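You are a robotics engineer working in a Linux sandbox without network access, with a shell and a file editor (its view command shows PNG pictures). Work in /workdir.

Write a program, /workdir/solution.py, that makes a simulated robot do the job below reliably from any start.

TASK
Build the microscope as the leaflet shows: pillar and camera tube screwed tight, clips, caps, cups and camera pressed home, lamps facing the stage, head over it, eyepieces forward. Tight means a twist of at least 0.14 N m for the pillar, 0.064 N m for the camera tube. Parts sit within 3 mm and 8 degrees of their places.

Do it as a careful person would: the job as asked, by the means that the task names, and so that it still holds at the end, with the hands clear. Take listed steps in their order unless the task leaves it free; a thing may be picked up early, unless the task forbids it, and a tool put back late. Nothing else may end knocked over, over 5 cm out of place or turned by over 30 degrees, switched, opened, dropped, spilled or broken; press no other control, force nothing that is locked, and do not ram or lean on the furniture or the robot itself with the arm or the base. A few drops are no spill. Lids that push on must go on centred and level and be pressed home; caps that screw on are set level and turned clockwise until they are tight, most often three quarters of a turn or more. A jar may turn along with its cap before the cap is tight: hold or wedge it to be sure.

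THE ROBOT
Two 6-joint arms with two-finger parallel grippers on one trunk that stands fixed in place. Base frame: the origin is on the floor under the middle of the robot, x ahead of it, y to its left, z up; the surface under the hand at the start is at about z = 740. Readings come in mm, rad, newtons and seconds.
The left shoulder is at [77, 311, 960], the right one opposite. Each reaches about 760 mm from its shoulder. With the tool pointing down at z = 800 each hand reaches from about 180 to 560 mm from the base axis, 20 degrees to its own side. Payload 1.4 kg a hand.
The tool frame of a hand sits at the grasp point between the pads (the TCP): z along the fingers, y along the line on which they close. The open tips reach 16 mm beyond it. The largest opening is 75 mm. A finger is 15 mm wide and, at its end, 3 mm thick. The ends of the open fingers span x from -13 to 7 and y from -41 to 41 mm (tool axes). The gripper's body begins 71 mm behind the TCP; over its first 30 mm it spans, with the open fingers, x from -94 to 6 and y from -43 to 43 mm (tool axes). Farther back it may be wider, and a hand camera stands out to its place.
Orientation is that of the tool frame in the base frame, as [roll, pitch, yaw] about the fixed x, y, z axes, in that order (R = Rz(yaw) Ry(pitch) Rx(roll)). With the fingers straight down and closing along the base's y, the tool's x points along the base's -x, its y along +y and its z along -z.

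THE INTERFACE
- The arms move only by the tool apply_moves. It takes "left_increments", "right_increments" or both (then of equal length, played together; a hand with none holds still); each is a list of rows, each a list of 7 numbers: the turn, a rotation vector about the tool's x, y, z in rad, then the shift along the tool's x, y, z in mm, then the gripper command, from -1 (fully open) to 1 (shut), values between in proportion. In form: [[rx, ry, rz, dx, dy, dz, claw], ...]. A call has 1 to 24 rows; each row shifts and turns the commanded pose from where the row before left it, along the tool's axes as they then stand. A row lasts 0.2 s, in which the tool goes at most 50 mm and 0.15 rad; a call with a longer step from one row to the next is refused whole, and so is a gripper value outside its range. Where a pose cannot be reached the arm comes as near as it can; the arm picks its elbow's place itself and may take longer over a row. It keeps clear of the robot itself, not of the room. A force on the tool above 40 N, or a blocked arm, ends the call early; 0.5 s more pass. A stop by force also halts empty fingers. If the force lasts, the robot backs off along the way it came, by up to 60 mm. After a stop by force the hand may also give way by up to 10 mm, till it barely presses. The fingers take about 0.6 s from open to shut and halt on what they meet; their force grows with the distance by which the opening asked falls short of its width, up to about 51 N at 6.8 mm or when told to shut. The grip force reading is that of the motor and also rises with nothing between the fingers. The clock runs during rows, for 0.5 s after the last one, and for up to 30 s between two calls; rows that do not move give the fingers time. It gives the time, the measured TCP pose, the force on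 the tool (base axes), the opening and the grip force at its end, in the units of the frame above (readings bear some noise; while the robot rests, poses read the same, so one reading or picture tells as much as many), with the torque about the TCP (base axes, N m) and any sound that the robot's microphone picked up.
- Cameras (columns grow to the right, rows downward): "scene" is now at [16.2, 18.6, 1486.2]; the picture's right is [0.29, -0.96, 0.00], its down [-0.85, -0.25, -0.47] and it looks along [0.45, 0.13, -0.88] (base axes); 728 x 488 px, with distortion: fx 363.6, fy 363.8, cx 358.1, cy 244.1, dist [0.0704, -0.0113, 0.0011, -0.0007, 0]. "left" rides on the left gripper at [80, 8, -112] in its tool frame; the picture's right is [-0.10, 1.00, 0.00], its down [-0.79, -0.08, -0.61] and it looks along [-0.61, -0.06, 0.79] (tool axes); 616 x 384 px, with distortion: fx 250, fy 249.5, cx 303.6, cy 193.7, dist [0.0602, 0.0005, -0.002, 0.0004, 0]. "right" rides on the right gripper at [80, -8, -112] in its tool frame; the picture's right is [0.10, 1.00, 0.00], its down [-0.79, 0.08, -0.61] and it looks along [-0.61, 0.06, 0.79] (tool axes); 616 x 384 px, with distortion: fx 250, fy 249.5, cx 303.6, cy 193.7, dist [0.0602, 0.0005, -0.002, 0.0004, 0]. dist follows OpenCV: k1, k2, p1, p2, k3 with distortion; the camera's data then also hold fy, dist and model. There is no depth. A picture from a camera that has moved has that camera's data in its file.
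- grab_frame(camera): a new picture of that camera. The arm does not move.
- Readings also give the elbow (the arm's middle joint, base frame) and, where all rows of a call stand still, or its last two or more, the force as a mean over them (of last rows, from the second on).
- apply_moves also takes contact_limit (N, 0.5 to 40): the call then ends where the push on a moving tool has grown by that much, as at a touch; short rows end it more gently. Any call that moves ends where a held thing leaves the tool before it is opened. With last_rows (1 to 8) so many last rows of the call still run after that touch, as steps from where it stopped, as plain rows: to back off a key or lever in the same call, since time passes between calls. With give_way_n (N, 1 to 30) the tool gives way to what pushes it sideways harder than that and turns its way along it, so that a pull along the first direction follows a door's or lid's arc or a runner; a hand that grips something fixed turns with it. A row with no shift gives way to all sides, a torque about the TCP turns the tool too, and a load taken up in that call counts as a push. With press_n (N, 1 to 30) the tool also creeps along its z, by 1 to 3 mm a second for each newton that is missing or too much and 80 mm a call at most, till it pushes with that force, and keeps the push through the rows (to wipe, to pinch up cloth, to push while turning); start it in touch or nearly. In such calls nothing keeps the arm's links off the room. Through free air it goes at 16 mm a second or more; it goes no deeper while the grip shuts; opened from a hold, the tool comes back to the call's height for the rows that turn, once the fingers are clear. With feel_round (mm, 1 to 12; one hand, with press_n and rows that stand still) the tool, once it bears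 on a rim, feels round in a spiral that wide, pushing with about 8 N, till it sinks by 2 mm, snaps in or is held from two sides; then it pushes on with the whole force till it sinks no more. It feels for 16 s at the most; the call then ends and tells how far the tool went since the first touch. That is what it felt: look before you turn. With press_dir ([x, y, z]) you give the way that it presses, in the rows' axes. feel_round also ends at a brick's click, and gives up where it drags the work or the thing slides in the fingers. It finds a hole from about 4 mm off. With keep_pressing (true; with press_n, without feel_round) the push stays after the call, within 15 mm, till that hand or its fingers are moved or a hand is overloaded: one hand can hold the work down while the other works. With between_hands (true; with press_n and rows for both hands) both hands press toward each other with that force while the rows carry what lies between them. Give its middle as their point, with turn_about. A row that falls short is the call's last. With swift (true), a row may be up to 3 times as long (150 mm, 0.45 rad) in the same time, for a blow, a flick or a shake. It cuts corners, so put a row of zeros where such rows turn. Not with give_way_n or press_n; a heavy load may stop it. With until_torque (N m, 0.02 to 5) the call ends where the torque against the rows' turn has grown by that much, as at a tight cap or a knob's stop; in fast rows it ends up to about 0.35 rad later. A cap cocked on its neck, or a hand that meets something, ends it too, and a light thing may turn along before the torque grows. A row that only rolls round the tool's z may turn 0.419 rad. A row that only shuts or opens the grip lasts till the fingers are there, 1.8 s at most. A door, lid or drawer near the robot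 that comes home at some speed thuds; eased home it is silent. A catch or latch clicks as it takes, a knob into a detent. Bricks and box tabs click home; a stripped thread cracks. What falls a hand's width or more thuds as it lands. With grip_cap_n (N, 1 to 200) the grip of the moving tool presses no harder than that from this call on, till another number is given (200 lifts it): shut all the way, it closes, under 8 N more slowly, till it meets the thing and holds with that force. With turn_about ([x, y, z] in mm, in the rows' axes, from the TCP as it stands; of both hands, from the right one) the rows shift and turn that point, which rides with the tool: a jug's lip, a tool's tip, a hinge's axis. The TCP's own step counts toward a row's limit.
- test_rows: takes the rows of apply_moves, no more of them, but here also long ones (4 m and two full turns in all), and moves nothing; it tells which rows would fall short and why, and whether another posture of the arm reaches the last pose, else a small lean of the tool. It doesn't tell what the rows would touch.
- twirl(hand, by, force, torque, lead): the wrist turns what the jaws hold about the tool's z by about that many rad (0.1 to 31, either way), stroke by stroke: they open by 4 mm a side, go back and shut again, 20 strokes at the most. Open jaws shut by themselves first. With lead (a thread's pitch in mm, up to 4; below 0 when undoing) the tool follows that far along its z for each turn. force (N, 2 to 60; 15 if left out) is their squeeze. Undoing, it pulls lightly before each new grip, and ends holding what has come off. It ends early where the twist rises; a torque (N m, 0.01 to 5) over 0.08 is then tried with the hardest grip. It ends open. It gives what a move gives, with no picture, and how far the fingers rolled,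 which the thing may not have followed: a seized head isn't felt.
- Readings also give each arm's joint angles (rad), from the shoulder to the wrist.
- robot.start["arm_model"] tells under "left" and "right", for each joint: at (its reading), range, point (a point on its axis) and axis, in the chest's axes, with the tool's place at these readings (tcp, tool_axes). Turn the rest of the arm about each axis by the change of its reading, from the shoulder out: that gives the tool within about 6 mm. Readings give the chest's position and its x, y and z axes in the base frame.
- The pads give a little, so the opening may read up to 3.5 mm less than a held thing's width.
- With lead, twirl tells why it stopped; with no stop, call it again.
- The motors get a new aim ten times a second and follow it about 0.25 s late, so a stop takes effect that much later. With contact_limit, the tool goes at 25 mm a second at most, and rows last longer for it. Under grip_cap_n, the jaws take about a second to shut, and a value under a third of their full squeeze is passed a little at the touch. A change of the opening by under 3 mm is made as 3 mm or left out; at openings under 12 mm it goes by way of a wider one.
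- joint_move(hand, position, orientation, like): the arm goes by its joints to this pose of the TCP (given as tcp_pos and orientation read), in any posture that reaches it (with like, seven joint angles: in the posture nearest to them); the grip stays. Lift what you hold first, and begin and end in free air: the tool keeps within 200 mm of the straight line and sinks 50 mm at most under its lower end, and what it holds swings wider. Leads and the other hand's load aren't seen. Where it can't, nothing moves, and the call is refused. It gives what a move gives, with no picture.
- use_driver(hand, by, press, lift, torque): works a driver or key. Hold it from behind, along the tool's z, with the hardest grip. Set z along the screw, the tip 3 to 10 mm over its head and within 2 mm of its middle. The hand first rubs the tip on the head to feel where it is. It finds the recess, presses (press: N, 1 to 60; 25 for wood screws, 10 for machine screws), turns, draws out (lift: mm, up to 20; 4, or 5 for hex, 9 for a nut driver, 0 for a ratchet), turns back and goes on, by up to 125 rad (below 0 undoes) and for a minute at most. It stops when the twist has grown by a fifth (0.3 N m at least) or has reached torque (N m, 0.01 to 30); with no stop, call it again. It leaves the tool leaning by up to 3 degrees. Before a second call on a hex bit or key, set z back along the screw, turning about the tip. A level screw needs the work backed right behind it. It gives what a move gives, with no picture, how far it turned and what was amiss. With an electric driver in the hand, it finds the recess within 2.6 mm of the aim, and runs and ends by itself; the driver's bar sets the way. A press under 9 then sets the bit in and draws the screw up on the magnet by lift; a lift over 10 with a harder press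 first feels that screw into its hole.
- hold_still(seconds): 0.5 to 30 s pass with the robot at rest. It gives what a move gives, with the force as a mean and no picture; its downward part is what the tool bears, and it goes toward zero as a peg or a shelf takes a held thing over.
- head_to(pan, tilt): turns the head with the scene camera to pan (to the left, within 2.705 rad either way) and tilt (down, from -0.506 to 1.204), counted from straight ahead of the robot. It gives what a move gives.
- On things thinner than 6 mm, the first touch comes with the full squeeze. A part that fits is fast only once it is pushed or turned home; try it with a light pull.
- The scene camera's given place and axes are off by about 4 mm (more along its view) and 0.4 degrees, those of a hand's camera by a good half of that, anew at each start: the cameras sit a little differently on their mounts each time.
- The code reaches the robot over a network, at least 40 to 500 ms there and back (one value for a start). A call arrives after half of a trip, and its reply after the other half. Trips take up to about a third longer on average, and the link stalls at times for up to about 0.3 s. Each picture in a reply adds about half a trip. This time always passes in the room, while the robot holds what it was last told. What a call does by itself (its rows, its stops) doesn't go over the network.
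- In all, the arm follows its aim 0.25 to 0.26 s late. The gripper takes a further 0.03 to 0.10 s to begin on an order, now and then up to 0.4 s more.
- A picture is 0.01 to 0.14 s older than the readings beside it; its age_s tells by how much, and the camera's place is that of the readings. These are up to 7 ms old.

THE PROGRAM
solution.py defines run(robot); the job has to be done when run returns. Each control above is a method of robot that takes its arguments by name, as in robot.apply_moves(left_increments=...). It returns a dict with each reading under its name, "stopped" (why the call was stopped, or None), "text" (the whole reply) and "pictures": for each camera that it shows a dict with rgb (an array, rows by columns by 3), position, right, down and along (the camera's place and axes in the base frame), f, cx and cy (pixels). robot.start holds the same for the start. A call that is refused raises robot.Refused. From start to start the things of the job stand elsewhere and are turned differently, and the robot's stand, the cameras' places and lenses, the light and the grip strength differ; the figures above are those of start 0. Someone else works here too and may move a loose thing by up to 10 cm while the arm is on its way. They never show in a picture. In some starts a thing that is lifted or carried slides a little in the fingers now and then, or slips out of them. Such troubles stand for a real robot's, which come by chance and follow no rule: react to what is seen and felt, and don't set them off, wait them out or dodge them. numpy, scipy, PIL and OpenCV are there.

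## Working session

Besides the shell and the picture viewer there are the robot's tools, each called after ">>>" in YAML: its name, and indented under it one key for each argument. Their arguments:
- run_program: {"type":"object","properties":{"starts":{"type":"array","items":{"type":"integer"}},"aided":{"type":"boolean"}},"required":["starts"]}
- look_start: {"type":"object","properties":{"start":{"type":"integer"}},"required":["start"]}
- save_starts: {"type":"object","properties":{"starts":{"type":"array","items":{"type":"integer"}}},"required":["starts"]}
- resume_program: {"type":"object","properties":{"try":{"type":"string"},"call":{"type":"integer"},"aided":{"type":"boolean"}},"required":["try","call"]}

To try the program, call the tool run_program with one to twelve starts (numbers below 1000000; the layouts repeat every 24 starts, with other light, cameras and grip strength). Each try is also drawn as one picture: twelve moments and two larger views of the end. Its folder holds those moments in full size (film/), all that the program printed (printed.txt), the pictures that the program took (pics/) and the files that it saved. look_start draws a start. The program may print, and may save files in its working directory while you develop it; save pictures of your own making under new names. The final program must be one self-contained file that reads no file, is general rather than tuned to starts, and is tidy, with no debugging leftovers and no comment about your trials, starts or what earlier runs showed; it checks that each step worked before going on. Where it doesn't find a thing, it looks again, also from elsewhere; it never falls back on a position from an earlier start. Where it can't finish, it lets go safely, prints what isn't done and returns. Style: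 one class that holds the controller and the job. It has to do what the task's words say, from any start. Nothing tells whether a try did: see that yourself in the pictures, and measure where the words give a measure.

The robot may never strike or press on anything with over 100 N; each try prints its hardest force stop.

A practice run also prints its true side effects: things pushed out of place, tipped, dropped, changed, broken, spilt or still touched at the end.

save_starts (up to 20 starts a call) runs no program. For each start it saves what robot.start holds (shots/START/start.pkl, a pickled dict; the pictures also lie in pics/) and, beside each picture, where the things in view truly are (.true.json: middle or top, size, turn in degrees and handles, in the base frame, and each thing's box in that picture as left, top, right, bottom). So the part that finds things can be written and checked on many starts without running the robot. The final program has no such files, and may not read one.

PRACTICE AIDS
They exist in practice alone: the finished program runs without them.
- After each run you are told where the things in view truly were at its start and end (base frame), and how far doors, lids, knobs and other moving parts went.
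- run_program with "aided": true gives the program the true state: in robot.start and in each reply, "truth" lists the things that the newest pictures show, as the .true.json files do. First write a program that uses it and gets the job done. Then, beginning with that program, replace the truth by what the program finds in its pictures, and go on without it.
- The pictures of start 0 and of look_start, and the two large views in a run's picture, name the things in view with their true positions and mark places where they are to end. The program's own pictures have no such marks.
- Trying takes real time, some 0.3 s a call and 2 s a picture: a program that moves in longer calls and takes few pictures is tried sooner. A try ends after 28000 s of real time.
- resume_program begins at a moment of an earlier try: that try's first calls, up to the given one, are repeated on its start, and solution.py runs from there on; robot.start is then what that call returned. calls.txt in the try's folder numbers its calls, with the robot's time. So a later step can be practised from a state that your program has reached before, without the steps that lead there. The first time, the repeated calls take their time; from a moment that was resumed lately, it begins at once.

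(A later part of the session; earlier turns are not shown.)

```bash
cd /workdir; cat src/m_job.py
```

```text
    # ------------------------------------------------------------ taking and leaving parts

    def grasp(self, part, leg, squeeze=None):
        """Takes a part with a leg's grip, after a close look at it and at what lies round it."""
        belief, hand, width = self.belief, leg.hand, min(leg.width + leg.spare, 75)
        self.park(OTHER[hand])
        self.narrow(hand, width)
        self.tried = belief.pose(part) @ leg.take
        self.go(hand, belief.pose(part) @ leg.take @ frame(-35 * Z))
        self.open(hand, width)
        self.review(hand, part)
        for back in (29, 22, 14, 6, 0):
            tool, space = belief.pose(part) @ leg.take, Space(belief, hand)
            tight = back and min(space.clearance(space.postures(tool @ frame(min(8 - back, -4) * Z)), width)) < 5.5
            if back == 14 and not tight:
                self.slide(hand, tool @ frame(-back * Z))
            elif tight or back < 14:
                tolerance = 1.5 if tight else 2.5 if back else 1.0 if part.shape.radius < 32 or part.kind in ("plate", "lamp") else 2.0
                miss = self.settle(hand, tool @ frame(-back * Z), None, tool[:3, 2] if back > 6 else None, tolerance)
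                if np.linalg.norm(miss[:3]) > 5 + 0.5 * back:
                    raise Trouble(f"something is in the way at the {part.kind}")
            if back == 14:
                self.review(hand, part, wide=False)
        width = self.shut(hand, squeeze or SQUEEZE.get(part.kind, 50))
        self.note("grasp", part.kind, miss, width, leg.width)
        if not -4.5 - 10 * (part.kind == "cup") < width - leg.width < 3:
            self.let_go(hand, leg.width + leg.spare - width)
            if part.seat is None:
                self.lose(part)
            raise Trouble(f"the {part.kind} is not in the grip")

    def hold(self, part, leg):
        """From now on a part rides with the hand whose fingers have shut on it and lined it up."""
        belief, hand = self.belief, leg.hand
        belief.hand_over(part, hand)
        part.pose = turned(part.pose, swing(part.pose[:3, :3] @ leg.grip[:3, 1], Y), apply(part.pose, leg.point))
        part.pose = shifted(part.pose, -apply(part.pose, leg.point)[1] * Y)
        part.pinched, self.gripped = leg.point, belief.width[hand]
        belief.loosen(part, belief.in_grip(part, (0.6, 20, 0.6), (20, 2, 20)))
        slopes = both(belief.pose(hand)).T @ belief.between(part, hand, apply(belief.pose(part), leg.point))
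        belief.constrain(slopes[[1, 3, 5]], np.zeros(3), np.array([0.3, 0.012, 0.012]))
        if part.kind in ("clip", "lamp"):
            roll = lever(belief.pose(part)[:3, :3] @ (part.shape.middle - leg.point))[:, 3:] @ belief.pose(part)[:3, 2]
            belief.loosen(part, np.outer(roll, roll) * (2 * DEG) ** 2)

    def pick_up(self, part, leg):
        self.grasp(part, leg)
        self.hold(part, leg)
        self.slide(leg.hand, shifted(self.belief.pose(leg.hand), leg.start.out))
        self.check_hold(part)

    def check_hold(self, part, *others, wide=False):
        """Sees that a part is still in the hand and how it sits there, and that these other things have not moved."""
        hand = part.holder
        share = self.review(hand, part, *others, wide=wide)
        self.note("held", share, self.belief.width[hand])
        if self.belief.width[hand] < 0.5 * self.gripped:
            raise Trouble(f"the {part.kind} has slipped out")

    def let_go(self, hand, spare):
        """Opens the fingers and draws them back."""
        self.open(hand, self.belief.width[hand] + spare + 1)
        self.back_off(hand, 35)

    def set_down(self, part, goal):
        belief, hand = self.belief, part.holder
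        self.go(hand, shifted(goal, (22 + 12 * self.heavy(hand)) * Z) @ inverse(part.pose))
        self.check_hold(part, wide=True)
        self.slide(hand, shifted(goal, 5 * Z) @ inverse(part.pose))
        self.settle(hand, shifted(goal, 3 * Z) @ inverse(part.pose), tolerance=2)
        low = apply(belief.pose(part), part.shape.cloud)
        low = low[low[:, 2].argmin()]
        self.dip(hand, low, Z, low[2] - apply(goal, part.shape.cloud)[:, 2].min() + 0.5)
        pose = belief.pose(part)
        self.note("down", difference(pose, goal))
        belief.hand_over(part, None)
        belief.pin(part, frame([*pose[:2, 3], goal[2, 3]], goal[:3, :3]), np.zeros((6, 6)))
        belief.loosen(part, doubt((2.5, 2.5, 0.4), (1.5, 1.5, 5)))
        self.let_go(hand, 8 + 11 * (part.kind == "cup"))
        self.review(hand, part, wide=False)

    def put_aside(self, part, *clear):
        """Lays a held part on a free place of the mat, well away from the points to keep clear."""
        belief = self.belief
        goal = best_goal(belief, part, table_stops(belief, part, clear))[2]
        if goal is not None:
            return self.set_down(part, goal)
        goal = best_goal(belief, part, last_resorts(belief, part))[2]
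        if goal is None:
            raise Trouble(f"there is no place to lay the {part.kind} down")
        self.set_down(part, goal)
        self.lose(part)
        raise Trouble(f"the {part.kind} could not be laid down flat")

    def make_room(self, part, things):
        """Moves the first of these things that a hand can take away from a part. Tells whether there was one."""
        spot = apply(self.belief.pose(part), part.shape.middle)
        for thing in things:
            _, legs = plan(self.belief, thing, table_stops(self.belief, thing, [spot]))
            self.note("room", thing.kind, len(legs))
            if legs:
                self.pick_up(thing, legs[0])
                self.put_aside(thing, spot)
                return True
        return False

    # ------------------------------------------------------------ putting parts in

    def home(self, seat):
        return self.belief.pose(seat.parent) @ seat.pose

    def tip(self, part):
        return apply(self.belief.pose(part), part.shape.low[2] * Z)

    def offset(self, part, seat):
        """Where a part's lower end is against where it is when home, in the seat's axes."""
        return apply(inverse(self.home(seat)), self.tip(part)) - part.shape.low[2] * Z

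    def yaw(self, part, seat, folds=None):
        """By how much a part is turned from the way it has to face in its seat."""
        axes, folds = (inverse(self.home(seat)) @ self.belief.pose(part))[:3, :3], folds or (4 if part.kind == "camera" else 1)
        return wrap(folds * math.atan2(axes[1, 0] - axes[0, 1], axes[0, 0] + axes[1, 1])) / folds

    def tool_for(self, part, seat, offset, yaw=None):
        """The tool's pose that puts a held part square to its seat, by this offset in the seat's axes from home."""
        yaw = self.yaw(part, seat, 1) if yaw is None else yaw
        return self.home(seat) @ frame(offset, spin(2, yaw)) @ inverse(part.pose)

    def watch(self, part, seat, eyes, slides=True):
        """Sees with these cameras how a held part stands to its seat."""
        views, seen = [], []
        for eye in eyes:
            seen.append(self.look(eye, seat.parent, but=part)[seat.parent])
            views.append(self.view)
        if slides and views:
            self.check_grip(part, views)
        shares = [self.fit(part, None, view) for view in views]
        views and self.note("watch", shares, seen, self.offset(part, seat), self.spy_on(part))
        if max((share for share in seen if share is not None), default=1) < 0.3:
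            raise Trouble(f"the {seat.parent.kind} is not seen where it was")

    def witness(self, hand, seat):
        """Brings the other hand's camera to see a seat's mouth from the side. Gives the cameras that see it."""
        home = self.home(seat)
        mouth, axis = apply(home, (SHAPES[seat.kind].low[2] + seat.entry) * Z), home[:3, 2]
        sight = unit(mouth - apply(self.belief.pose(hand), [80, 0, -112]))
        targets = [mouth + up * axis + 6 * side for up in (1, 8, 16) for side in (X, Y, -X, -Y)]
        return [hand] if self.vantage(OTHER[hand], targets, 170, (15, 50), [sight, axis]) is None else [hand, OTHER[hand]]

    def poise(self, part, seat, spot, yaw):
        """Holds a part where a dip of the shoulder takes it to this spot at its seat's mouth."""
        hand, home = part.holder, self.home(seat)
        fall = self.fall(hand, self.tip(part))
        offset = np.append(spot, seat.entry) + 3.2 * (fall @ home[:3, :3]) / (fall @ home[:3, 2])
        miss = self.settle(hand, self.tool_for(part, seat, offset, yaw), apply(home, offset + part.shape.low[2] * Z),
                           unit(fall), 0.55 * seat.catch)
        self.note("poised", spot, miss)
        if np.linalg.norm(miss[:3]) > 5 + seat.catch:
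            raise Trouble(f"something is in the way of the {part.kind}")

    def push(self, part, seat, forces):
        """Pushes a held part toward its seat with one force after another. Gives how far it still is from home."""
        tool = self.tool_for(part, seat, self.offset(part, seat) * Z)
        self.bear(part.holder, [tool] * len(forces), self.tip(part), -np.outer(forces, self.home(seat)[:3, 2]))
        self.note("push", max(forces), self.offset(part, seat), np.array(self.reply[part.holder + "_wrist_force"]))
        return self.offset(part, seat)[2]

    def enter(self, part, seat, yaw):
        """Brings a held part into the mouth of its seat, trying spot after spot round where it is seen."""
        hand, axis, misses = part.holder, self.home(seat)[:3, 2], np.zeros((0, 2))
        self.tried, swings = self.tool_for(part, seat, 0 * Z, yaw), seat.on not in ("base", "pillar")
        self.go(hand, self.tool_for(part, seat, (seat.entry + 14 + 14 * self.heavy(hand)) * Z, yaw))
        self.check_hold(part, seat.parent)
        eyes = self.witness(hand, seat)
        if self.heavy(hand):
            self.watch(part, seat, eyes)
            self.settle(hand, self.tool_for(part, seat, (seat.entry + 17) * Z, yaw), tolerance=3)
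        self.slide(hand, self.tool_for(part, seat, (seat.entry + 7) * Z, yaw), 4)
        self.snapped = False
        for count in range(14):
            before = self.offset(part, seat)
            self.watch(part, seat, eyes if count % 3 == 0 else eyes[:swings])
            misses += (self.offset(part, seat) - before)[:2] * (not swings)
            self.poise(part, seat, likeliest(misses, seat.catch), yaw)
            self.dip(hand, self.tip(part), axis, self.offset(part, seat)[2] - seat.entry + min(seat.free, 2.8))
            landed = self.offset(part, seat)[:2]
            self.note("dipped", seat.entry, self.offset(part, seat))
            if seat.drop:
                self.watch(part, seat, eyes, slides=False)
                if count > 1 or np.linalg.norm(self.offset(part, seat)[:2]) < 0.8:
                    return
            else:
                misses = np.vstack([misses, landed])
                if self.push(part, seat, [1, 2, 3, 3]) < seat.entry - 0.55 * seat.free and self.is_in(part, seat, eyes):
                    return
                self.push(part, seat, [1, 0])
            self.dip(hand, self.tip(part), axis, self.offset(part, seat)[2] - seat.entry - 3)
            self.unsettle(seat.parent, 1.0)
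        raise Trouble(f"the {part.kind} does not go in")

    def is_in(self, part, seat, eyes):
        """Sees whether a held part that has sunk has gone into its seat rather than beside it."""
        self.unsettle(seat.parent, 1.0)
        self.watch(part, seat, eyes, slides=False)
        *aside, height = self.offset(part, seat)
        return self.snapped or (-3 < height < seat.entry - 0.4 * seat.free and math.hypot(*aside) < 1.2 + (seat.free + seat.catch) / 2)

    def lower(self, part, seat, yaw):
        """Slides a held part down to its seat, pushing harder while it sticks. Gives how far it still is from home."""
        height, force = self.offset(part, seat)[2], 2.0
        while height > (1.2 if force < 6 else 2.5) and force < 15:
            heights = np.linspace(height, max(height - 30, -0.5), 3 + int(min(height, 30) / 5))
            path = [self.tool_for(part, seat, h * Z, yaw) for h in heights]
            self.bear(part.holder, path, self.tip(part), -force * self.home(seat)[:3, 2])
            height, before = self.offset(part, seat)[2], height
            force += 3 if height > (before + heights[-1]) / 2 else 0
            self.note("lowered", force, self.offset(part, seat), np.array(self.reply[part.holder + "_wrist_force"]))
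        self.push(part, seat, [force, force + 1, force + 1])
        return self.push(part, seat, [force / 2, 0])

    def press(self, seat, push):
        """Has a hand push harder and harder till a part is heard to snap into its seat, in short spells so that the soft
        arm does not count as blocked. Push takes a list of forces, and gives how far from home the part then seems to be."""
        for force in (6, 9, 12, 15, 18, 21, 24):
            pulse = np.minimum(force, [8, 4 + force / 2, force, force, force, 4 + force / 2, 8])
            try:
                if self.snapped or push(pulse) < -4:
                    break
            except Trouble:
                if "blocked" not in str(self.reply["stopped"]):
                    break
        with contextlib.suppress(Trouble):
            push([4, 2, 0])
        seat.fast = self.snapped

    def touch(self, part, seat):
        """Brings a hand's fingertips to just over a seated part's top. Gives the hand, its pose on the top, and that point."""
        belief, found = self.belief, best_stamp(self.belief, part)
        if found is None:
            raise Trouble(f"no hand can press the {part.kind} home")
        (hand, touch), (height, width), axis = found, TOPS[part.kind], self.home(seat)[:3, 2]
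        self.note("stamp", hand, angle(touch[:3, 2], -Z) / DEG)
        self.park(OTHER[hand])
        self.narrow(hand, width)
        self.tried = belief.pose(part) @ touch
        self.go(hand, belief.pose(part) @ frame(12 * Z) @ touch)
        self.open(hand, width)
        self.review(hand, part, wide=False)
        top, tool = apply(belief.pose(part), height * Z), belief.pose(part) @ touch
        self.settle(hand, shifted(tool, 2.5 * axis), top + 2.5 * axis, axis, 0.9 + bool(seat.drop))
        return hand, tool, top

    def bed(self, part, seat):
        """Rubs a disc round with the fingertips till it lies flat, since it may have come to lie on the rim of its recess."""
        for leeway in (1, 1.3, 1.6):
            hand, tool, top = self.touch(part, seat)
            inward = math.atan2(*(self.home(seat)[:2, 3] - self.belief.pose(part)[:2, 3])[::-1])
            circle = spin(2, inward + np.repeat(np.arange(9), 2) * math.pi / 4) @ [2.5, 0, -3]
            forces = np.vstack([-np.outer([1, 2, 3, 3], Z), circle, -np.outer([3, 2, 0], Z)])
            self.bear(hand, [tool] * len(forces), top, forces)
            self.note("rubbed", difference(self.belief.pose(hand), tool))
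            self.withdraw(hand, 30 * Z, 30 * unit(Z - self.belief.pose(hand)[:3, 2]))
< truncated lines 263-317 >
...", part.kind, share, self.offset(part, seat), "tilt", tilt / DEG, "yaw", self.yaw(part, seat) / DEG)
            gone = (share or 0) < 0.4 and perched and lacks(belief, hand, self.view.picture, part)
            if gone or (perched and (math.hypot(*aside) > 3.5 or tilt > 10 * DEG)):
                belief.hand_over(part, None)
                seat.part, part.seat, part.turns = None, None, 0.0
                if gone:
                    self.lose(part)
                raise Trouble(f"the {part.kind} does not sit in its place")
            if (share or 0) > 0.4 or len(sights) == 2:
                return
            sights.append(self.vantage(hand, apply(belief.pose(part), part.shape.middle), 160, (25, 70), sights))
            if sights[-1] is None:
                return

    def bring(self, part, seat):
        """Takes a loose part to its seat, by way of the table where the grip has to change, and puts it in."""
        belief = self.belief
        for _ in range(7):
            cost, legs = plan(belief, part, seat_stops(belief, part, seat))
            self.note("plan", part.kind, cost, [(leg.hand, np.degrees(angle((leg.goal @ leg.grip)[:3, 2], -Z))) for leg in legs])
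            near, upon = neighbours(belief, part)
            if self.make_room(part, upon) or self.present(part, seat, min(cost - 3, 12)) or (not legs and self.make_room(part, near)):
                continue
            if not legs:
                raise Trouble(f"no hand reaches the {part.kind} and its seat")
            leg = legs[0]
            self.pick_up(part, leg)
            _, stop, goal = best_goal(belief, part, seat_stops(belief, part, seat) if leg.end.seated else [leg.end])
            if stop is None:
                belief.failed.append(leg.goal @ leg.grip)
                self.put_aside(part)
            elif stop.seated:
                break
            else:
                self.set_down(part, goal)
        else:
            raise Trouble(f"the {part.kind} cannot be taken the right way")
        yaw = rotvec(inverse(self.home(seat)) @ goal)[2]
        self.enter(part, seat, yaw)
        self.finish(part, seat, yaw)

    def finish(self, part, seat, yaw):
        """Takes a held part that has entered its seat as far in as it goes, and leaves it there."""
        hand, height = part.holder, 1.5 * (seat.fit == "press")
        with contextlib.suppress(Trouble):
            self.park(OTHER[hand])
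            if seat.fit == "press":
                self.press(seat, lambda forces: self.push(part, seat, forces))
            elif seat.fit == "screw":
                height = SCREWS[part.kind].turns * SCREWS[part.kind].lead
                self.push(part, seat, [4, 4, 2, 0])
            elif not seat.drop:
                height = self.lower(part, seat, yaw)
        self.seat_down(part, seat, 0 if seat.fast or (seat.fit is None and height < 2.5) else height)
        self.let_go(hand, 7)
        seat.fast = seat.fit == "press" and self.snapped
        self.confirm(part, seat, hand)

    # ------------------------------------------------------------ turning parts in their seats

    def take_to_turn(self, part, turns, squeeze=None):
        """Grips a seated part for turning it and its bearer by these angles. Gives the leg and the share of them that it can do."""
        found = best_stroke(self.belief, part, np.array(turns))
        if found is None:
            raise Trouble(f"no hand can turn the {part.kind}")
        leg, share = found
        self.note("stroke", part.kind, leg.hand, np.degrees(turns), share, angle((self.belief.pose(part) @ leg.take)[:3, 2], -Z) / DEG, leg.point)
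        self.grasp(part, leg, squeeze)
        return found

    @staticmethod
    def arc(tool, pivot, yaw):
        shares = np.linspace(0, 1, math.ceil(abs(yaw) / 0.125) + 2)
        return [turned(tool, share * yaw * pivot[:3, 2], pivot[:3, 3]) for share in shares]

    def dragged(self, hand, bearer, stroke):
        """Sees by how much a part that swivels has turned along with a stroke."""
        pose = bearer.pose
        self.unsettle(bearer, 3)
        self.shoot(hand)
        self.retrace(bearer, np.linspace(0, stroke, int(abs(stroke) / (9 * DEG)) + 2)[1:])
        self.look(hand, bearer)
        self.note("dragged", rotvec(inverse(pose) @ bearer.pose)[2] / DEG)
        return abs(rotvec(inverse(pose) @ bearer.pose)[2])

    def screw(self, part, seat):
        """Turns a part clockwise, stroke by stroke, till the pads slip on it or its bearer turns along with it,
        at a twist well above the one asked for."""
        belief, thread, firm = self.belief, SCREWS[part.kind], 0
        leg, share = self.take_to_turn(part, (-200 * DEG, 0), thread.squeeze)
        hand, start, pivot = leg.hand, belief.pose(part) @ leg.take, belief.pose(part) @ frame(leg.point[2] * Z)
        centre = pivot[:3, 3]
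        while True:
            stroke = -min(share * 200 * DEG, max((thread.turns - 0.1 - part.turns) * 2 * math.pi, thread.last))
            arc, twists = self.arc(belief.pose(hand), pivot, stroke), []
            for half in (arc[:len(arc) // 2], arc[len(arc) // 2:]):
                self.bear(hand, [belief.pose(hand), *half, half[-1], half[-1]], pivot[:3, 3], -thread.press * pivot[:3, 2])
                twists.append(-self.twist(hand, pivot))
            self.bear(hand, [belief.pose(hand)] * 2, pivot[:3, 3], np.zeros(3))
            self.open(hand, leg.width + max(leg.spare, 10))
            part.turns -= stroke / (2 * math.pi)
            part.pose = seat.pose @ frame(max(thread.turns - part.turns, 0) * thread.lead * Z)
            dragged = self.dragged(hand, seat.parent, stroke) if seat.parent.kind in SWIVELS else 0
            firm = firm + 1 if np.mean(twists) > thread.twist else 0
            self.note("twist", twists, part.turns, self.spy(hand))
            seat.fast = (dragged > 15 * DEG or firm >= thread.strokes) and part.turns > 0.7 * thread.turns
            if seat.fast or dragged > 15 * DEG or part.turns > thread.turns + 2.5:
                break
            pivot = belief.pose(part) @ frame(leg.point[2] * Z)
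            tool = shifted(start, pivot[:3, 3] - centre)
            self.follow(hand, [self.reading(hand, pose) for pose in self.arc(tool, pivot, stroke)[::3][::-1]], 45)
            self.settle(hand, tool, tolerance=2)
            self.shut(hand, thread.squeeze)
        self.seat_down(part, seat, 0 if seat.fast else 2)
        self.let_go(hand, 0)
        self.confirm(part, seat, hand)
        if not seat.fast:
            raise Trouble(f"the {part.kind} does not get tight")

    def askew(self, part, goal=0.0):
        """By how much a seated part has to turn to get the goal's yaw, and the arm under a head to stand over the stage."""
        bearer = part.seat.parent
        return np.array([wrap(goal - self.yaw(part, part.seat)), -self.yaw(bearer, bearer.seat) if part.kind == "head" else 0])

    def swivel(self, part, goal=0.0, leeway=1.0):
        """Turns a seated part till it has the goal's yaw. The head takes the arm that bears it along to its place."""
        belief, seat = self.belief, part.seat
        allowed = np.array([ASKEW[part.kind], ASKEW["arm"]])
        for count in range(8):
            turns = self.askew(part, goal)
            if (np.abs(turns) < allowed * max(leeway, 0.75 + 0.2 * count) + 0.15 * abs(goal)).all():
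                return
            leg, share = self.take_to_turn(part, turns)
            hand, self.snapped = leg.hand, True
            self.steer(part, hand, self.askew(part, goal) if share == 1 else share * turns, 0.4 * allowed)
            self.let_go(hand, leg.spare)
            seat.fast = seat.fast and self.snapped
            self.confirm(part, seat, hand)
            if seat.fit == "press" and not seat.fast:
                self.stamp(part, seat)
        raise Trouble(f"the {part.kind} does not face the right way")

    def steer(self, part, hand, turns, allowed):
        """Turns a seated part that a hand grips, and its bearer, by these angles."""
        belief, tool, axis = self.belief, self.belief.pose(hand), self.belief.pose(part)[:3, 2]
        origin, pivot = belief.pose(part)[:3, 3], belief.pose(part.holder)[:3, 3]
        inside, done, aim = apply(inverse(tool), origin), np.zeros(2), np.zeros(2)
        for _ in range(4):
            aim += turns - done
            shares = np.linspace(0, 1, math.ceil(np.abs((aim - done) * [1, 3]).max() / 0.125) + 2)
            path = [swung(belief, part, done + share * (aim - done)) @ tool for share in (*shares, 1)]
            self.bear(hand, path, apply(belief.pose(hand), inside), -(3 if part.seat.fit else 0.5) * axis)
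            radii = [(point - pivot) * [1, 1, 0] for point in (origin, apply(belief.pose(hand), inside))]
            done[1] = swing(*radii)[2] if turns[1] else 0
            done[0] = rotvec(belief.pose(hand) @ inverse(tool)) @ axis - done[1]
            self.note("swivel", np.degrees(turns), np.degrees(done), self.twist(hand, belief.pose(part)))
            if (np.abs(turns - done) < allowed).all():
                break
        self.bear(hand, [belief.pose(hand)] * 2, origin, np.zeros(3))
        self.unsettle(part, 2 + abs(done[0]) / DEG / 15, done[0])
        self.unsettle(part.holder, 1, done[1])

    def present(self, part, seat, most):
        """Turns the head for the time being, if that brings the cost of filling a seat on it under the most allowed."""
        belief, head = self.belief, self.belief.of("head")[0]
        pose = head.pose
        for yaw in np.array([30, -30, 60, -60]) * DEG if most > 4 and seat.on in ("head", "tube", "eyepiece") else ():
            head.pose = about_z(head.seat.pose, yaw)
            cost = plan(belief, part, seat_stops(belief, part, seat))[0]
            head.pose = pose
            if cost < most:
                self.swivel(head, yaw)
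                return True
        return False

    # ------------------------------------------------------------ the job

    def recover(self):
        """Frees both hands after a step that has not worked."""
        belief = self.belief
        for hand in sorted(SIDE, key=lambda hand: belief.held(hand) is not None):
            part = belief.held(hand)
            if part and belief.width[hand] < 0.5 * self.gripped:
                self.lose(part)
            elif part:
                self.withdraw(hand, 25 * Z, 45 * Z)
                self.find_all()
                self.put_aside(part)
            if self.room(hand) < 10:
                self.let_go(hand, 8 * (self.claw[hand] == 1))
            self.park(hand)

    def find_all(self):
        """Looks for lost things that have not been searched for since they went missing."""
        for everywhere in (False, True, True):
            if any(thing.lost and thing not in self.missing and (everywhere or thing.clues) for thing in self.belief.things):
                self.search(everywhere)
        self.missing = [thing for thing in self.belief.things if thing.lost]

    def fill(self, seat):
        """Gets one seat's part in, fast and facing the right way."""
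        belief = self.belief
        self.find_all()
        if seat.part is None:
            if seat.parent.lost or all(part.lost or part.seat for part in belief.of(seat.kind)):
                self.search(True)
            parts = [part for part in belief.of(seat.kind) if not part.lost and part.seat is None]
            if seat.parent.lost or not parts:
                raise Trouble(f"the {seat.on if parts else seat.kind} is not found")
            self.bring(min(parts, key=lambda part: len(parts) > 1 and plan(belief, part, seat_stops(belief, part, seat))[0]), seat)
        if seat.fit is None and not seat.drop and self.offset(seat.part, seat)[2] > 2.5:
            self.hold(seat.part, self.take_to_turn(seat.part, (STEP, 0))[0])
            self.finish(seat.part, seat, None)
            raise Trouble(f"the {seat.kind} sticks on its way in")
        if seat.drop and not seat.fast:
            self.bed(seat.part, seat)
        if seat.fit == "press" and not seat.fast:
            self.stamp(seat.part, seat)
        if seat.fit == "screw" and not seat.fast:
            self.screw(seat.part, seat)
        if seat.kind in SWIVELS:
            self.swivel(seat.part)

    def achieve(self, seat):
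        """Tries to fill a seat, each time in another way. Gives what stood against it last, or None."""
        self.belief.failed.clear()
        for _ in range(8):
            self.tried = None
            try:
                return self.fill(seat)
            except self.setbacks as setback:
                self.note("TROUBLE", setback)
                reason = str(setback)
                self.belief.failed.append(NOWHERE if self.tried is None else self.tried)
            for _ in range(4):
                try:
                    self.recover()
                    break
                except self.setbacks as setback:
                    self.note("TROUBLE in recovery", setback)
        return reason

    def inspect(self):
        """Sees from both sides how the parts that swivel have come to stand."""
        belief = self.belief
        for part in belief.of(*SWIVELS):
            self.unsettle(part, 2)
        for hand in SIDE:
            self.park(OTHER[hand])
            for kind, rises in (("head", (40, 80)), ("lamp", (25, 50))):
                part = max(belief.of(kind), key=lambda part: SIDE[hand] * belief.pose(part)[1, 3])
                if self.vantage(hand, apply(belief.pose(part), part.shape.middle), 220, rises) is not None:
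                    self.look(hand)
        self.note("inspected", [(part.kind, self.yaw(part, part.seat) / DEG) for part in belief.of(*SWIVELS)])

    def build(self):
        """Does the leaflet's steps in their order, and squares up what they have turned."""
        belief, seats = self.belief, [seat for step in self.steps for seat in step]
        self.survey()
        for step in self.steps:
            for i, seat in enumerate(step):
                bearers = [thing for thing in belief.of(seat.on) if thing.seat or seat.on == "base"]
                if not bearers:
                    continue
                seat.parent = bearers[i % len(bearers)]
                reason = self.achieve(seat)
                if reason:
                    return print(f"Not done: the {seat.kind} and the steps after it, since {reason}.")
            if step[0].kind == "cup":
                with contextlib.suppress(*self.setbacks):
                    self.inspect()
            for seat in reversed(seats) if step[0].kind in ("tube", "cup") else ():
                if seat.part and seat.kind in SWIVELS and self.achieve(seat):
                    print(f"Not done: the {seat.kind} does not face quite the right way.")
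        with contextlib.suppress(*self.setbacks):
            self.recover()

    def note(self, *words):
        pass


def run(robot):
    Builder(robot).build()
```

```bash
cd /workdir; sed -n 260,322p src/m_job.py; echo ------; cat src/l_seeing.py
```

```text
            self.bear(hand, [tool] * len(forces), top, forces)
            self.note("rubbed", difference(self.belief.pose(hand), tool))
            self.withdraw(hand, 30 * Z, 30 * unit(Z - self.belief.pose(hand)[:3, 2]))
            self.seat_down(part, seat, 0)
            self.confirm(part, seat, hand)
            seat.fast = np.linalg.norm(self.offset(part, seat)) < 1.2 * leeway and angle(part.pose[:3, 2], Z) < 1.7 * DEG * leeway
            if seat.fast:
                return self.seat_down(part, seat, 0)
        raise Trouble(f"the {part.kind} does not lie flat in its recess")

    def stamp(self, part, seat):
        """Presses a part that sits loosely on its seat home with the fingertips."""
        belief, axis, (hand, tool, top) = self.belief, self.home(seat)[:3, 2], self.touch(part, seat)

        def push(forces):
            self.bear(hand, [tool] * len(forces), top, -np.outer(forces, axis))
            self.note("stamped", max(forces), difference(belief.pose(hand), tool), np.array(self.reply[hand + "_wrist_force"]))
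            return difference(belief.pose(hand), tool)[:3] @ axis + 3

        self.snapped = False
        push([1, 2, 3])
        self.press(seat, push)
        self.withdraw(hand, 30 * axis, 30 * unit(axis - belief.pose(hand)[:3, 2]))
        self.seat_down(part, seat, 0 if seat.fast else self.offset(part, seat)[2])
        self.confirm(part, seat, hand)
        if not seat.fast:
            raise Trouble(f"the {part.kind} has not snapped in")

    def seat_down(self, part, seat, height):
        """From now on a part rides with its seat's bearer, this far from home; all that bears it may have swivelled."""
        pose = seat.pose @ frame(height * Z, spin(2, self.yaw(part, seat, 1) * (part.kind not in ROUND)))
        part.holder, part.seat, seat.part = seat.parent, seat, part
        rise = 0.4 if seat.fast else 0.7 if height == 0 else 1.5
        aside, lean = (1.2, 2) if seat.drop and not seat.fast else (0.4, seat.lean)
        self.belief.pin(part, pose, doubt((aside, aside, rise), (lean, lean, 3 * (part.kind not in ROUND))))
        self.unsettle(seat.parent, 1.5)

    def unsettle(self, part, degrees, yaw=0.0):
        """Allows that a seated part has turned about its axis by about this angle, and those that bear it a little."""
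        if part.kind in SWIVELS:
            part.pose, span = about_z(part.pose, yaw), self.belief.span(part)
            self.belief.covariance[span, span] += doubt(0.15, (0.3 * part.seat.lean, 0.3 * part.seat.lean, degrees))
        if part.seat:
            self.unsettle(part.seat.parent, min(degrees, 2))

    def confirm(self, part, seat, hand):
        """Sees how a part sits in its seat. If it has slid off or fallen, it counts as loose again."""
        belief, sights, axes = self.belief, [], both(self.home(seat))
        perched, swivels = seat.entry < 12 and not seat.fast, part.kind in SWIVELS
        guesses = [(axes @ doubt((1, 1, 4), (3, 3, 10 * swivels)) @ axes.T, 0.12)] + [(doubt((5, 5, 8), 15), 0.2)] * perched
        while True:
            share = self.look(hand, seat.parent, part)[part]
            if share is not None and share < 0.55:
                if (swivels and self.retrace(part, np.arange(-6, 7) * 9 * DEG)) or (not seat.fast and self.refit(part, guesses, 0.55)):
                    share = self.fit(part)
            *aside, height = self.offset(part, seat)
            tilt = angle(part.pose[:3, 2], seat.pose[:3, 2])
            self.note("confirm", part.kind, share, self.offset(part, seat), "tilt", tilt / DEG, "yaw", self.yaw(part, seat) / DEG)
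            gone = (share or 0) < 0.4 and perched and lacks(belief, hand, self.view.picture, part)
            if gone or (perched and (math.hypot(*aside) > 3.5 or tilt > 10 * DEG)):
                belief.hand_over(part, None)
                seat.part, part.seat, part.turns = None, None, 0.0
                if gone:
------
    # ------------------------------------------------------------ looking

    def shoot(self, name):
        self.view = View(self.belief, name, Picture(self.robot.grab_frame(camera=name)["pictures"][name]))

    def look(self, name, *first, but=None):
        """Takes a picture and fits all that it shows: the base, these things, the rest. Gives each thing's share of found edges."""
        belief, held, shares = self.belief, self.belief.held(name), {}
        self.shoot(name)
        belief.distrust("scene", 0.06 * (name == "scene"))
        for finger in (0, 1) if name in SIDE and not held else ():
            self.fit(finger)
        if held in first:
            self.check_grip(held, [self.view])
        rest = sorted(belief.things, key=lambda thing: ("tray" in thing.kind, -thing.shape.radius))
        for thing in dict.fromkeys([*belief.of("base"), *first, *rest]):
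            shares[thing] = None if thing is but or thing.kind == "leaflet" or belief.pose(thing)[2, 3] < 0 else self.fit(thing)
            if shares[thing] is not None and shares[thing] < 0.4 and self.recapture(thing):
                shares[thing] = self.fit(thing)
        return shares

    def fit(self, thing, extra=None, view=None):
        view, squashed = view or self.view, thing in self.belief.of("cup") and self.belief.width.get(thing.holder, 75) < 30
        return None if squashed else self.belief.observe(view.name, view.picture, thing, extra=extra)

    def support(self, things, views, extra):
        """How many edges of these things the views show, if each may be off by a step of that covariance; and of how many."""
        fits = [fit for thing in things for view in views if (fit := self.fit(thing, extra, view))]
        return sum(count for _, count, _ in fits), sum(count / max(share, 0.01) for share, count, _ in fits)

    def recapture(self, thing):
        """Looks further afield for one of the big things when the last picture does not show it where it was."""
        belief, view, before = self.belief, self.view, thing.pose
        if thing.seat and thing.kind in ("arm", "head"):
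            return self.retrace(thing, np.arange(-8, 9) * 9 * DEG)
        if thing.kind in HANDLES:
            return False
        found = self.refit(thing, [(doubt((n, n, 0), (0, 0, 0.4 * n)) + doubt(2, 0.5), 0.2 + n / 300) for n in (10, 35)], 0.55)
        moved = np.linalg.norm(thing.pose[:3, 3] - before[:3, 3]) > 20
        if thing.kind != "base":
            return found
        belief.distrust(view.name)
        if view.name in SIDE:
            self.look("scene")
            self.view = view
        elif not found and (self.fit(thing) or 0) < 0.3 and lacks(belief, view.name, view.picture, thing):
            self.lose(thing)
        if moved or thing.lost:
            raise Trouble("the base has been moved")
        return True

    def refit(self, thing, guesses, least, views=None):
        """Moves a thing to where the last picture or these views show it, if one of these guesses at how far it may have
        moved (a covariance, and by how much more of its edges have to be found) leads to a better fit."""
        belief, pose, views, best = self.belief, thing.pose, views or [self.view], (0,)
        found, sought = self.support([thing], views, doubt(0, 0))
        for (wide, gain), view in itertools.product(guesses if sought else (), views):
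            fit = self.fit(thing, wide, view)
            if fit:
                belief.loosen(thing, doubt(0, 0), fit[2])
                count, total = self.support([thing], views, wide / 100)
                thing.pose, share = pose, count / max(total, 1)
                if share - gain > max(found / sought, least - gain, best[0]) and count > 0.3 * thing.shape.radius:
                    best = share - gain, wide, fit[2]
        if best[0]:
            self.note("MOVED", thing.kind, found / sought, best[0], best[2])
            belief.loosen(thing, best[1] / 2, best[2])
        return best[0] > 0

    def retrace(self, part, yaws):
        """Turns a seated part by the one of these angles at which the last picture shows it, with what it bears,
        clearly better than as it is. Tells whether there is such an angle."""
        pose, merits = part.pose, []
        for yaw in (0, *yaws):
            part.pose = about_z(pose, yaw)
            borne = [thing for thing in self.belief.things if thing.holder is part]
            found, sought = np.add(self.support([part], [self.view], doubt(1, (0.3, 0.3, 4))),
                                   self.support(borne, [self.view], doubt(1 + 0.05 * part.shape.radius, (0.3, 0.3, 4))))
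            merits.append(found / (sought + 0.2 * part.shape.radius))
            if merits[0] > 0.6:
                break
        part.pose, best = pose, np.argmax(merits)
        self.note("retrace", part.kind, merits[0], merits[best], (0, *yaws)[best] / DEG)
        if merits[best] > max(merits[0] + 0.15, 0.5):
            self.unsettle(part, 5, yaws[best - 1])
        elif merits[0] > 0.5:
            self.unsettle(part, 4)
        return merits[best] > 0.5

    def check_grip(self, part, views):
        """Follows a held part if these views show that it has slid or turned between the pads."""
        belief, small = self.belief, part.shape.radius < 45
        belief.loosen(part, belief.in_grip(part, (0.2, 0.05, 0.2), (0.25, 0.25 + 1.5 * (part.kind == "clip"), 0.25)))
        self.refit(part, [(belief.in_grip(part, (shift, 0.2, shift), (0.5, turn + 4 * small, 0.5)), gain)
                          for shift, turn, gain in ((0.7, 6, 0.07), (2, 4, 0.1), (6, 12, 0.15))], 0.55, views)

    def review(self, hand, *targets, wide=True):
        """Checks before a close move that the loose things still lie where they lay."""
        belief = self.belief
        for name in ("scene", hand) if wide else (hand,):
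            shares = self.look(name, *targets * (name == hand))
            self.note("review", name, [shares[thing] for thing in targets])
            for thing, share in shares.items():
                close = name == hand and thing in targets
                if thing.holder is not None or thing.kind == "base" or share is None or share > (0.5 if close else 0.35):
                    continue
                if close and self.refit(thing, [(doubt((6, 6, 0.5), (2, 2, 12)), 0.2), (doubt(6, 12), 0.25)], 0.55):
                    self.fit(thing)
                elif (close and share < 0.27 and len(belief.failed) < 3) or lacks(belief, name, self.view.picture, thing):
                    self.lose(thing)
                    if not belief.held(hand) or thing.shape.radius > 45:
                        raise Trouble(f"the {thing.kind} has been moved")
        return shares[targets[0]]

    def lose(self, thing):
        """From now on a thing has to be looked for, first where it was last."""
        thing.clues = [apply(self.belief.pose(thing), thing.shape.middle) * [1, 1, 0] + TABLE * Z]
        self.belief.place(thing, NOWHERE)

    def vantage(self, hand, targets, distance, rises=(35, 90), avoid=()):
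        """Brings a hand's camera to where it sees some points from about this far, across the lines of sight to avoid.

        Gives its line of sight, or None if there is no such place."""
        belief, count, targets = self.belief, 6000, np.reshape(targets, (-1, 3))
        space, random = Space(belief, hand), self.random
        far, rise = distance * random.uniform(0.8, 1.9, count), random.uniform(*rises, count) * DEG
        sight = spin(2, random.uniform(-math.pi, math.pi, count)) @ spin(1, math.pi / 2 + rise)
        axes = sight @ spin(2, random.uniform(-math.pi, math.pi, count)) @ spin(1, random.uniform(9, 27, count) * DEG)
        eyes = targets.mean(0) - far[:, None] * sight[..., 2]
        postures = space.postures(frames(eyes - axes @ [80, 0, -112], axes))
        merit = -np.abs(np.log(far / distance)) * 3 - 0.15 * np.linalg.norm(postures - belief.posture(hand), axis=1)
        merit -= 2 * np.maximum(1.1 - postures[:, 2], 0)
        if len(avoid):
            merit -= 2.5 * ((sight[..., 2] @ np.transpose(avoid)) ** 2).max(1)
        order = np.argsort(-merit)
        order = order[space.slack(postures[order]) > 0.12]
        if len(order):
            order = order[np.minimum(*space.clearance(postures[order], belief.width[hand], self.load(hand))) > 22]
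        scene = [solid for solid in belief.scene(OTHER[hand]) if solid[0].distance(apply(inverse(solid[1]), targets)).min() > 3]
        for i in order[:60]:
            blocked = cast(scene, frame(eyes[i]), unit(targets - eyes[i]))[0] < np.linalg.norm(targets - eyes[i], axis=1) - 8
            merit[i] -= 4 * np.mean(blocked)
        for i in sorted(order[:60], key=lambda i: -merit[i])[:5]:
            if self.route(hand, postures[i]):
                self.travel(hand, postures[i])
                return sight[i, :, 2]
        return None

    def tour(self, views, spots, distance):
        """Adds a view of each hand's spots to the views, from a side that they do not yet show it from."""
        belief = self.belief
        belief.floor = TABLE + max([0] + [thing.shape.high[2] - thing.shape.low[2] + 10 for thing in belief.things if thing.lost])
        try:
            for hand in SIDE:
                for spot in spots[hand]:
                    sights = [spot - view.picture.read[:3, 3] for view in views]
                    known = [unit(sight) for sight in sights if np.linalg.norm(sight) < 1.5 * distance]
                    if self.vantage(hand, spot, distance, (45, 90), known) is not None:
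                        self.look(hand)
                        views.append(self.view)
                self.park(hand)
        finally:
            belief.floor = TABLE

    def sweep(self, views, things, *merits):
        """Places those of these things that are lost, the plainest first."""
        belief, arms = self.belief, self.belief.arms()
        for least in merits:
            lost = [thing for thing in things if thing.lost]
            for view in views if lost else ():
                view.prepare(belief)
            belief.recall(arms)
            for thing in lost:
                merit = find(belief, views, thing, least)
                self.note("find", thing.kind, least, merit, not thing.lost, thing.sure)

    def search(self, everywhere):
        """Looks for the lost things, from afar near their last places or everywhere, then closely where it is in doubt."""
        belief, lost = self.belief, [thing for thing in self.belief.things if thing.lost]
        for hand in SIDE:
            self.park(hand)
        self.look("scene")
        views, base = [self.view], belief.of("base")[0]
        self.sweep(views, belief.of("base", "wide tray", "small tray"), 0.6)
        spots = self.shared([clue for thing in lost for clue in thing.clues[:1] * 3])
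        (near, right), (_, left) = belief.mat
        for hand, edge in (("left", left - 150), ("right", right + 150)) if everywhere else ():
            middle = np.append(belief.mat.mean(0), TABLE) if base.lost else base.pose[:3, 3]
            inner = (edge + middle[1]) / 2 + 45 * SIDE[hand]
            grid = [(near + 370, inner), (near + 370, edge), (near + 110, edge), (near + 110, inner)]
            spots[hand] = [middle, middle + 30 * unit([-2, SIDE[hand], 0]), *(np.append(spot, TABLE) for spot in grid),
                           middle - 150 * X, middle]
        self.tour(views, spots, 280)
        self.look("scene")
        views[0] = self.view
        if everywhere:
            belief.mat = find_mat(self.view.picture, belief.camera("scene", self.view.picture)[0])[0]
        self.sweep(views, lost, 1.15, 0.95, 0.75)
        doubtful = [thing for thing in lost if thing.kind in HANDLES and (thing.lost or not thing.sure or thing.kind in ("clip", "lamp"))]
        self.tour(views, self.shared([clue for thing in doubtful for clue in thing.clues[:1 + thing.lost] * 2]), 150)
        for thing in doubtful:
            belief.place(thing, NOWHERE)
        self.sweep(views, lost, 1.15, 0.95, 0.75)

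    @staticmethod
    def shared(spots):
        """Shares spots out to the hands on whose side they lie."""
        return {hand: [spot for spot in spots if SIDE[hand] * spot[1] >= 0] for hand in SIDE}

    def survey(self):
        """Parks the arms and finds the mat and the leaflet."""
        belief = self.belief
        for hand in SIDE:
            self.follow(hand, [PARK])
        for _ in range(3):
            self.look("scene")
            picture = self.view.picture
            belief.mat, whole = find_mat(picture, picture.read)
            if whole:
                break
            sight = np.append(belief.mat.mean(0), TABLE) - picture.read[:3, 3]
            self.take(self.robot.head_to(pan=math.atan2(sight[1], sight[0]), tilt=min(angle(sight, Z) - math.pi / 2, 1.2)))
        belief.place(belief.of("leaflet")[0], find_leaflet(picture, picture.read, belief.mat))
```

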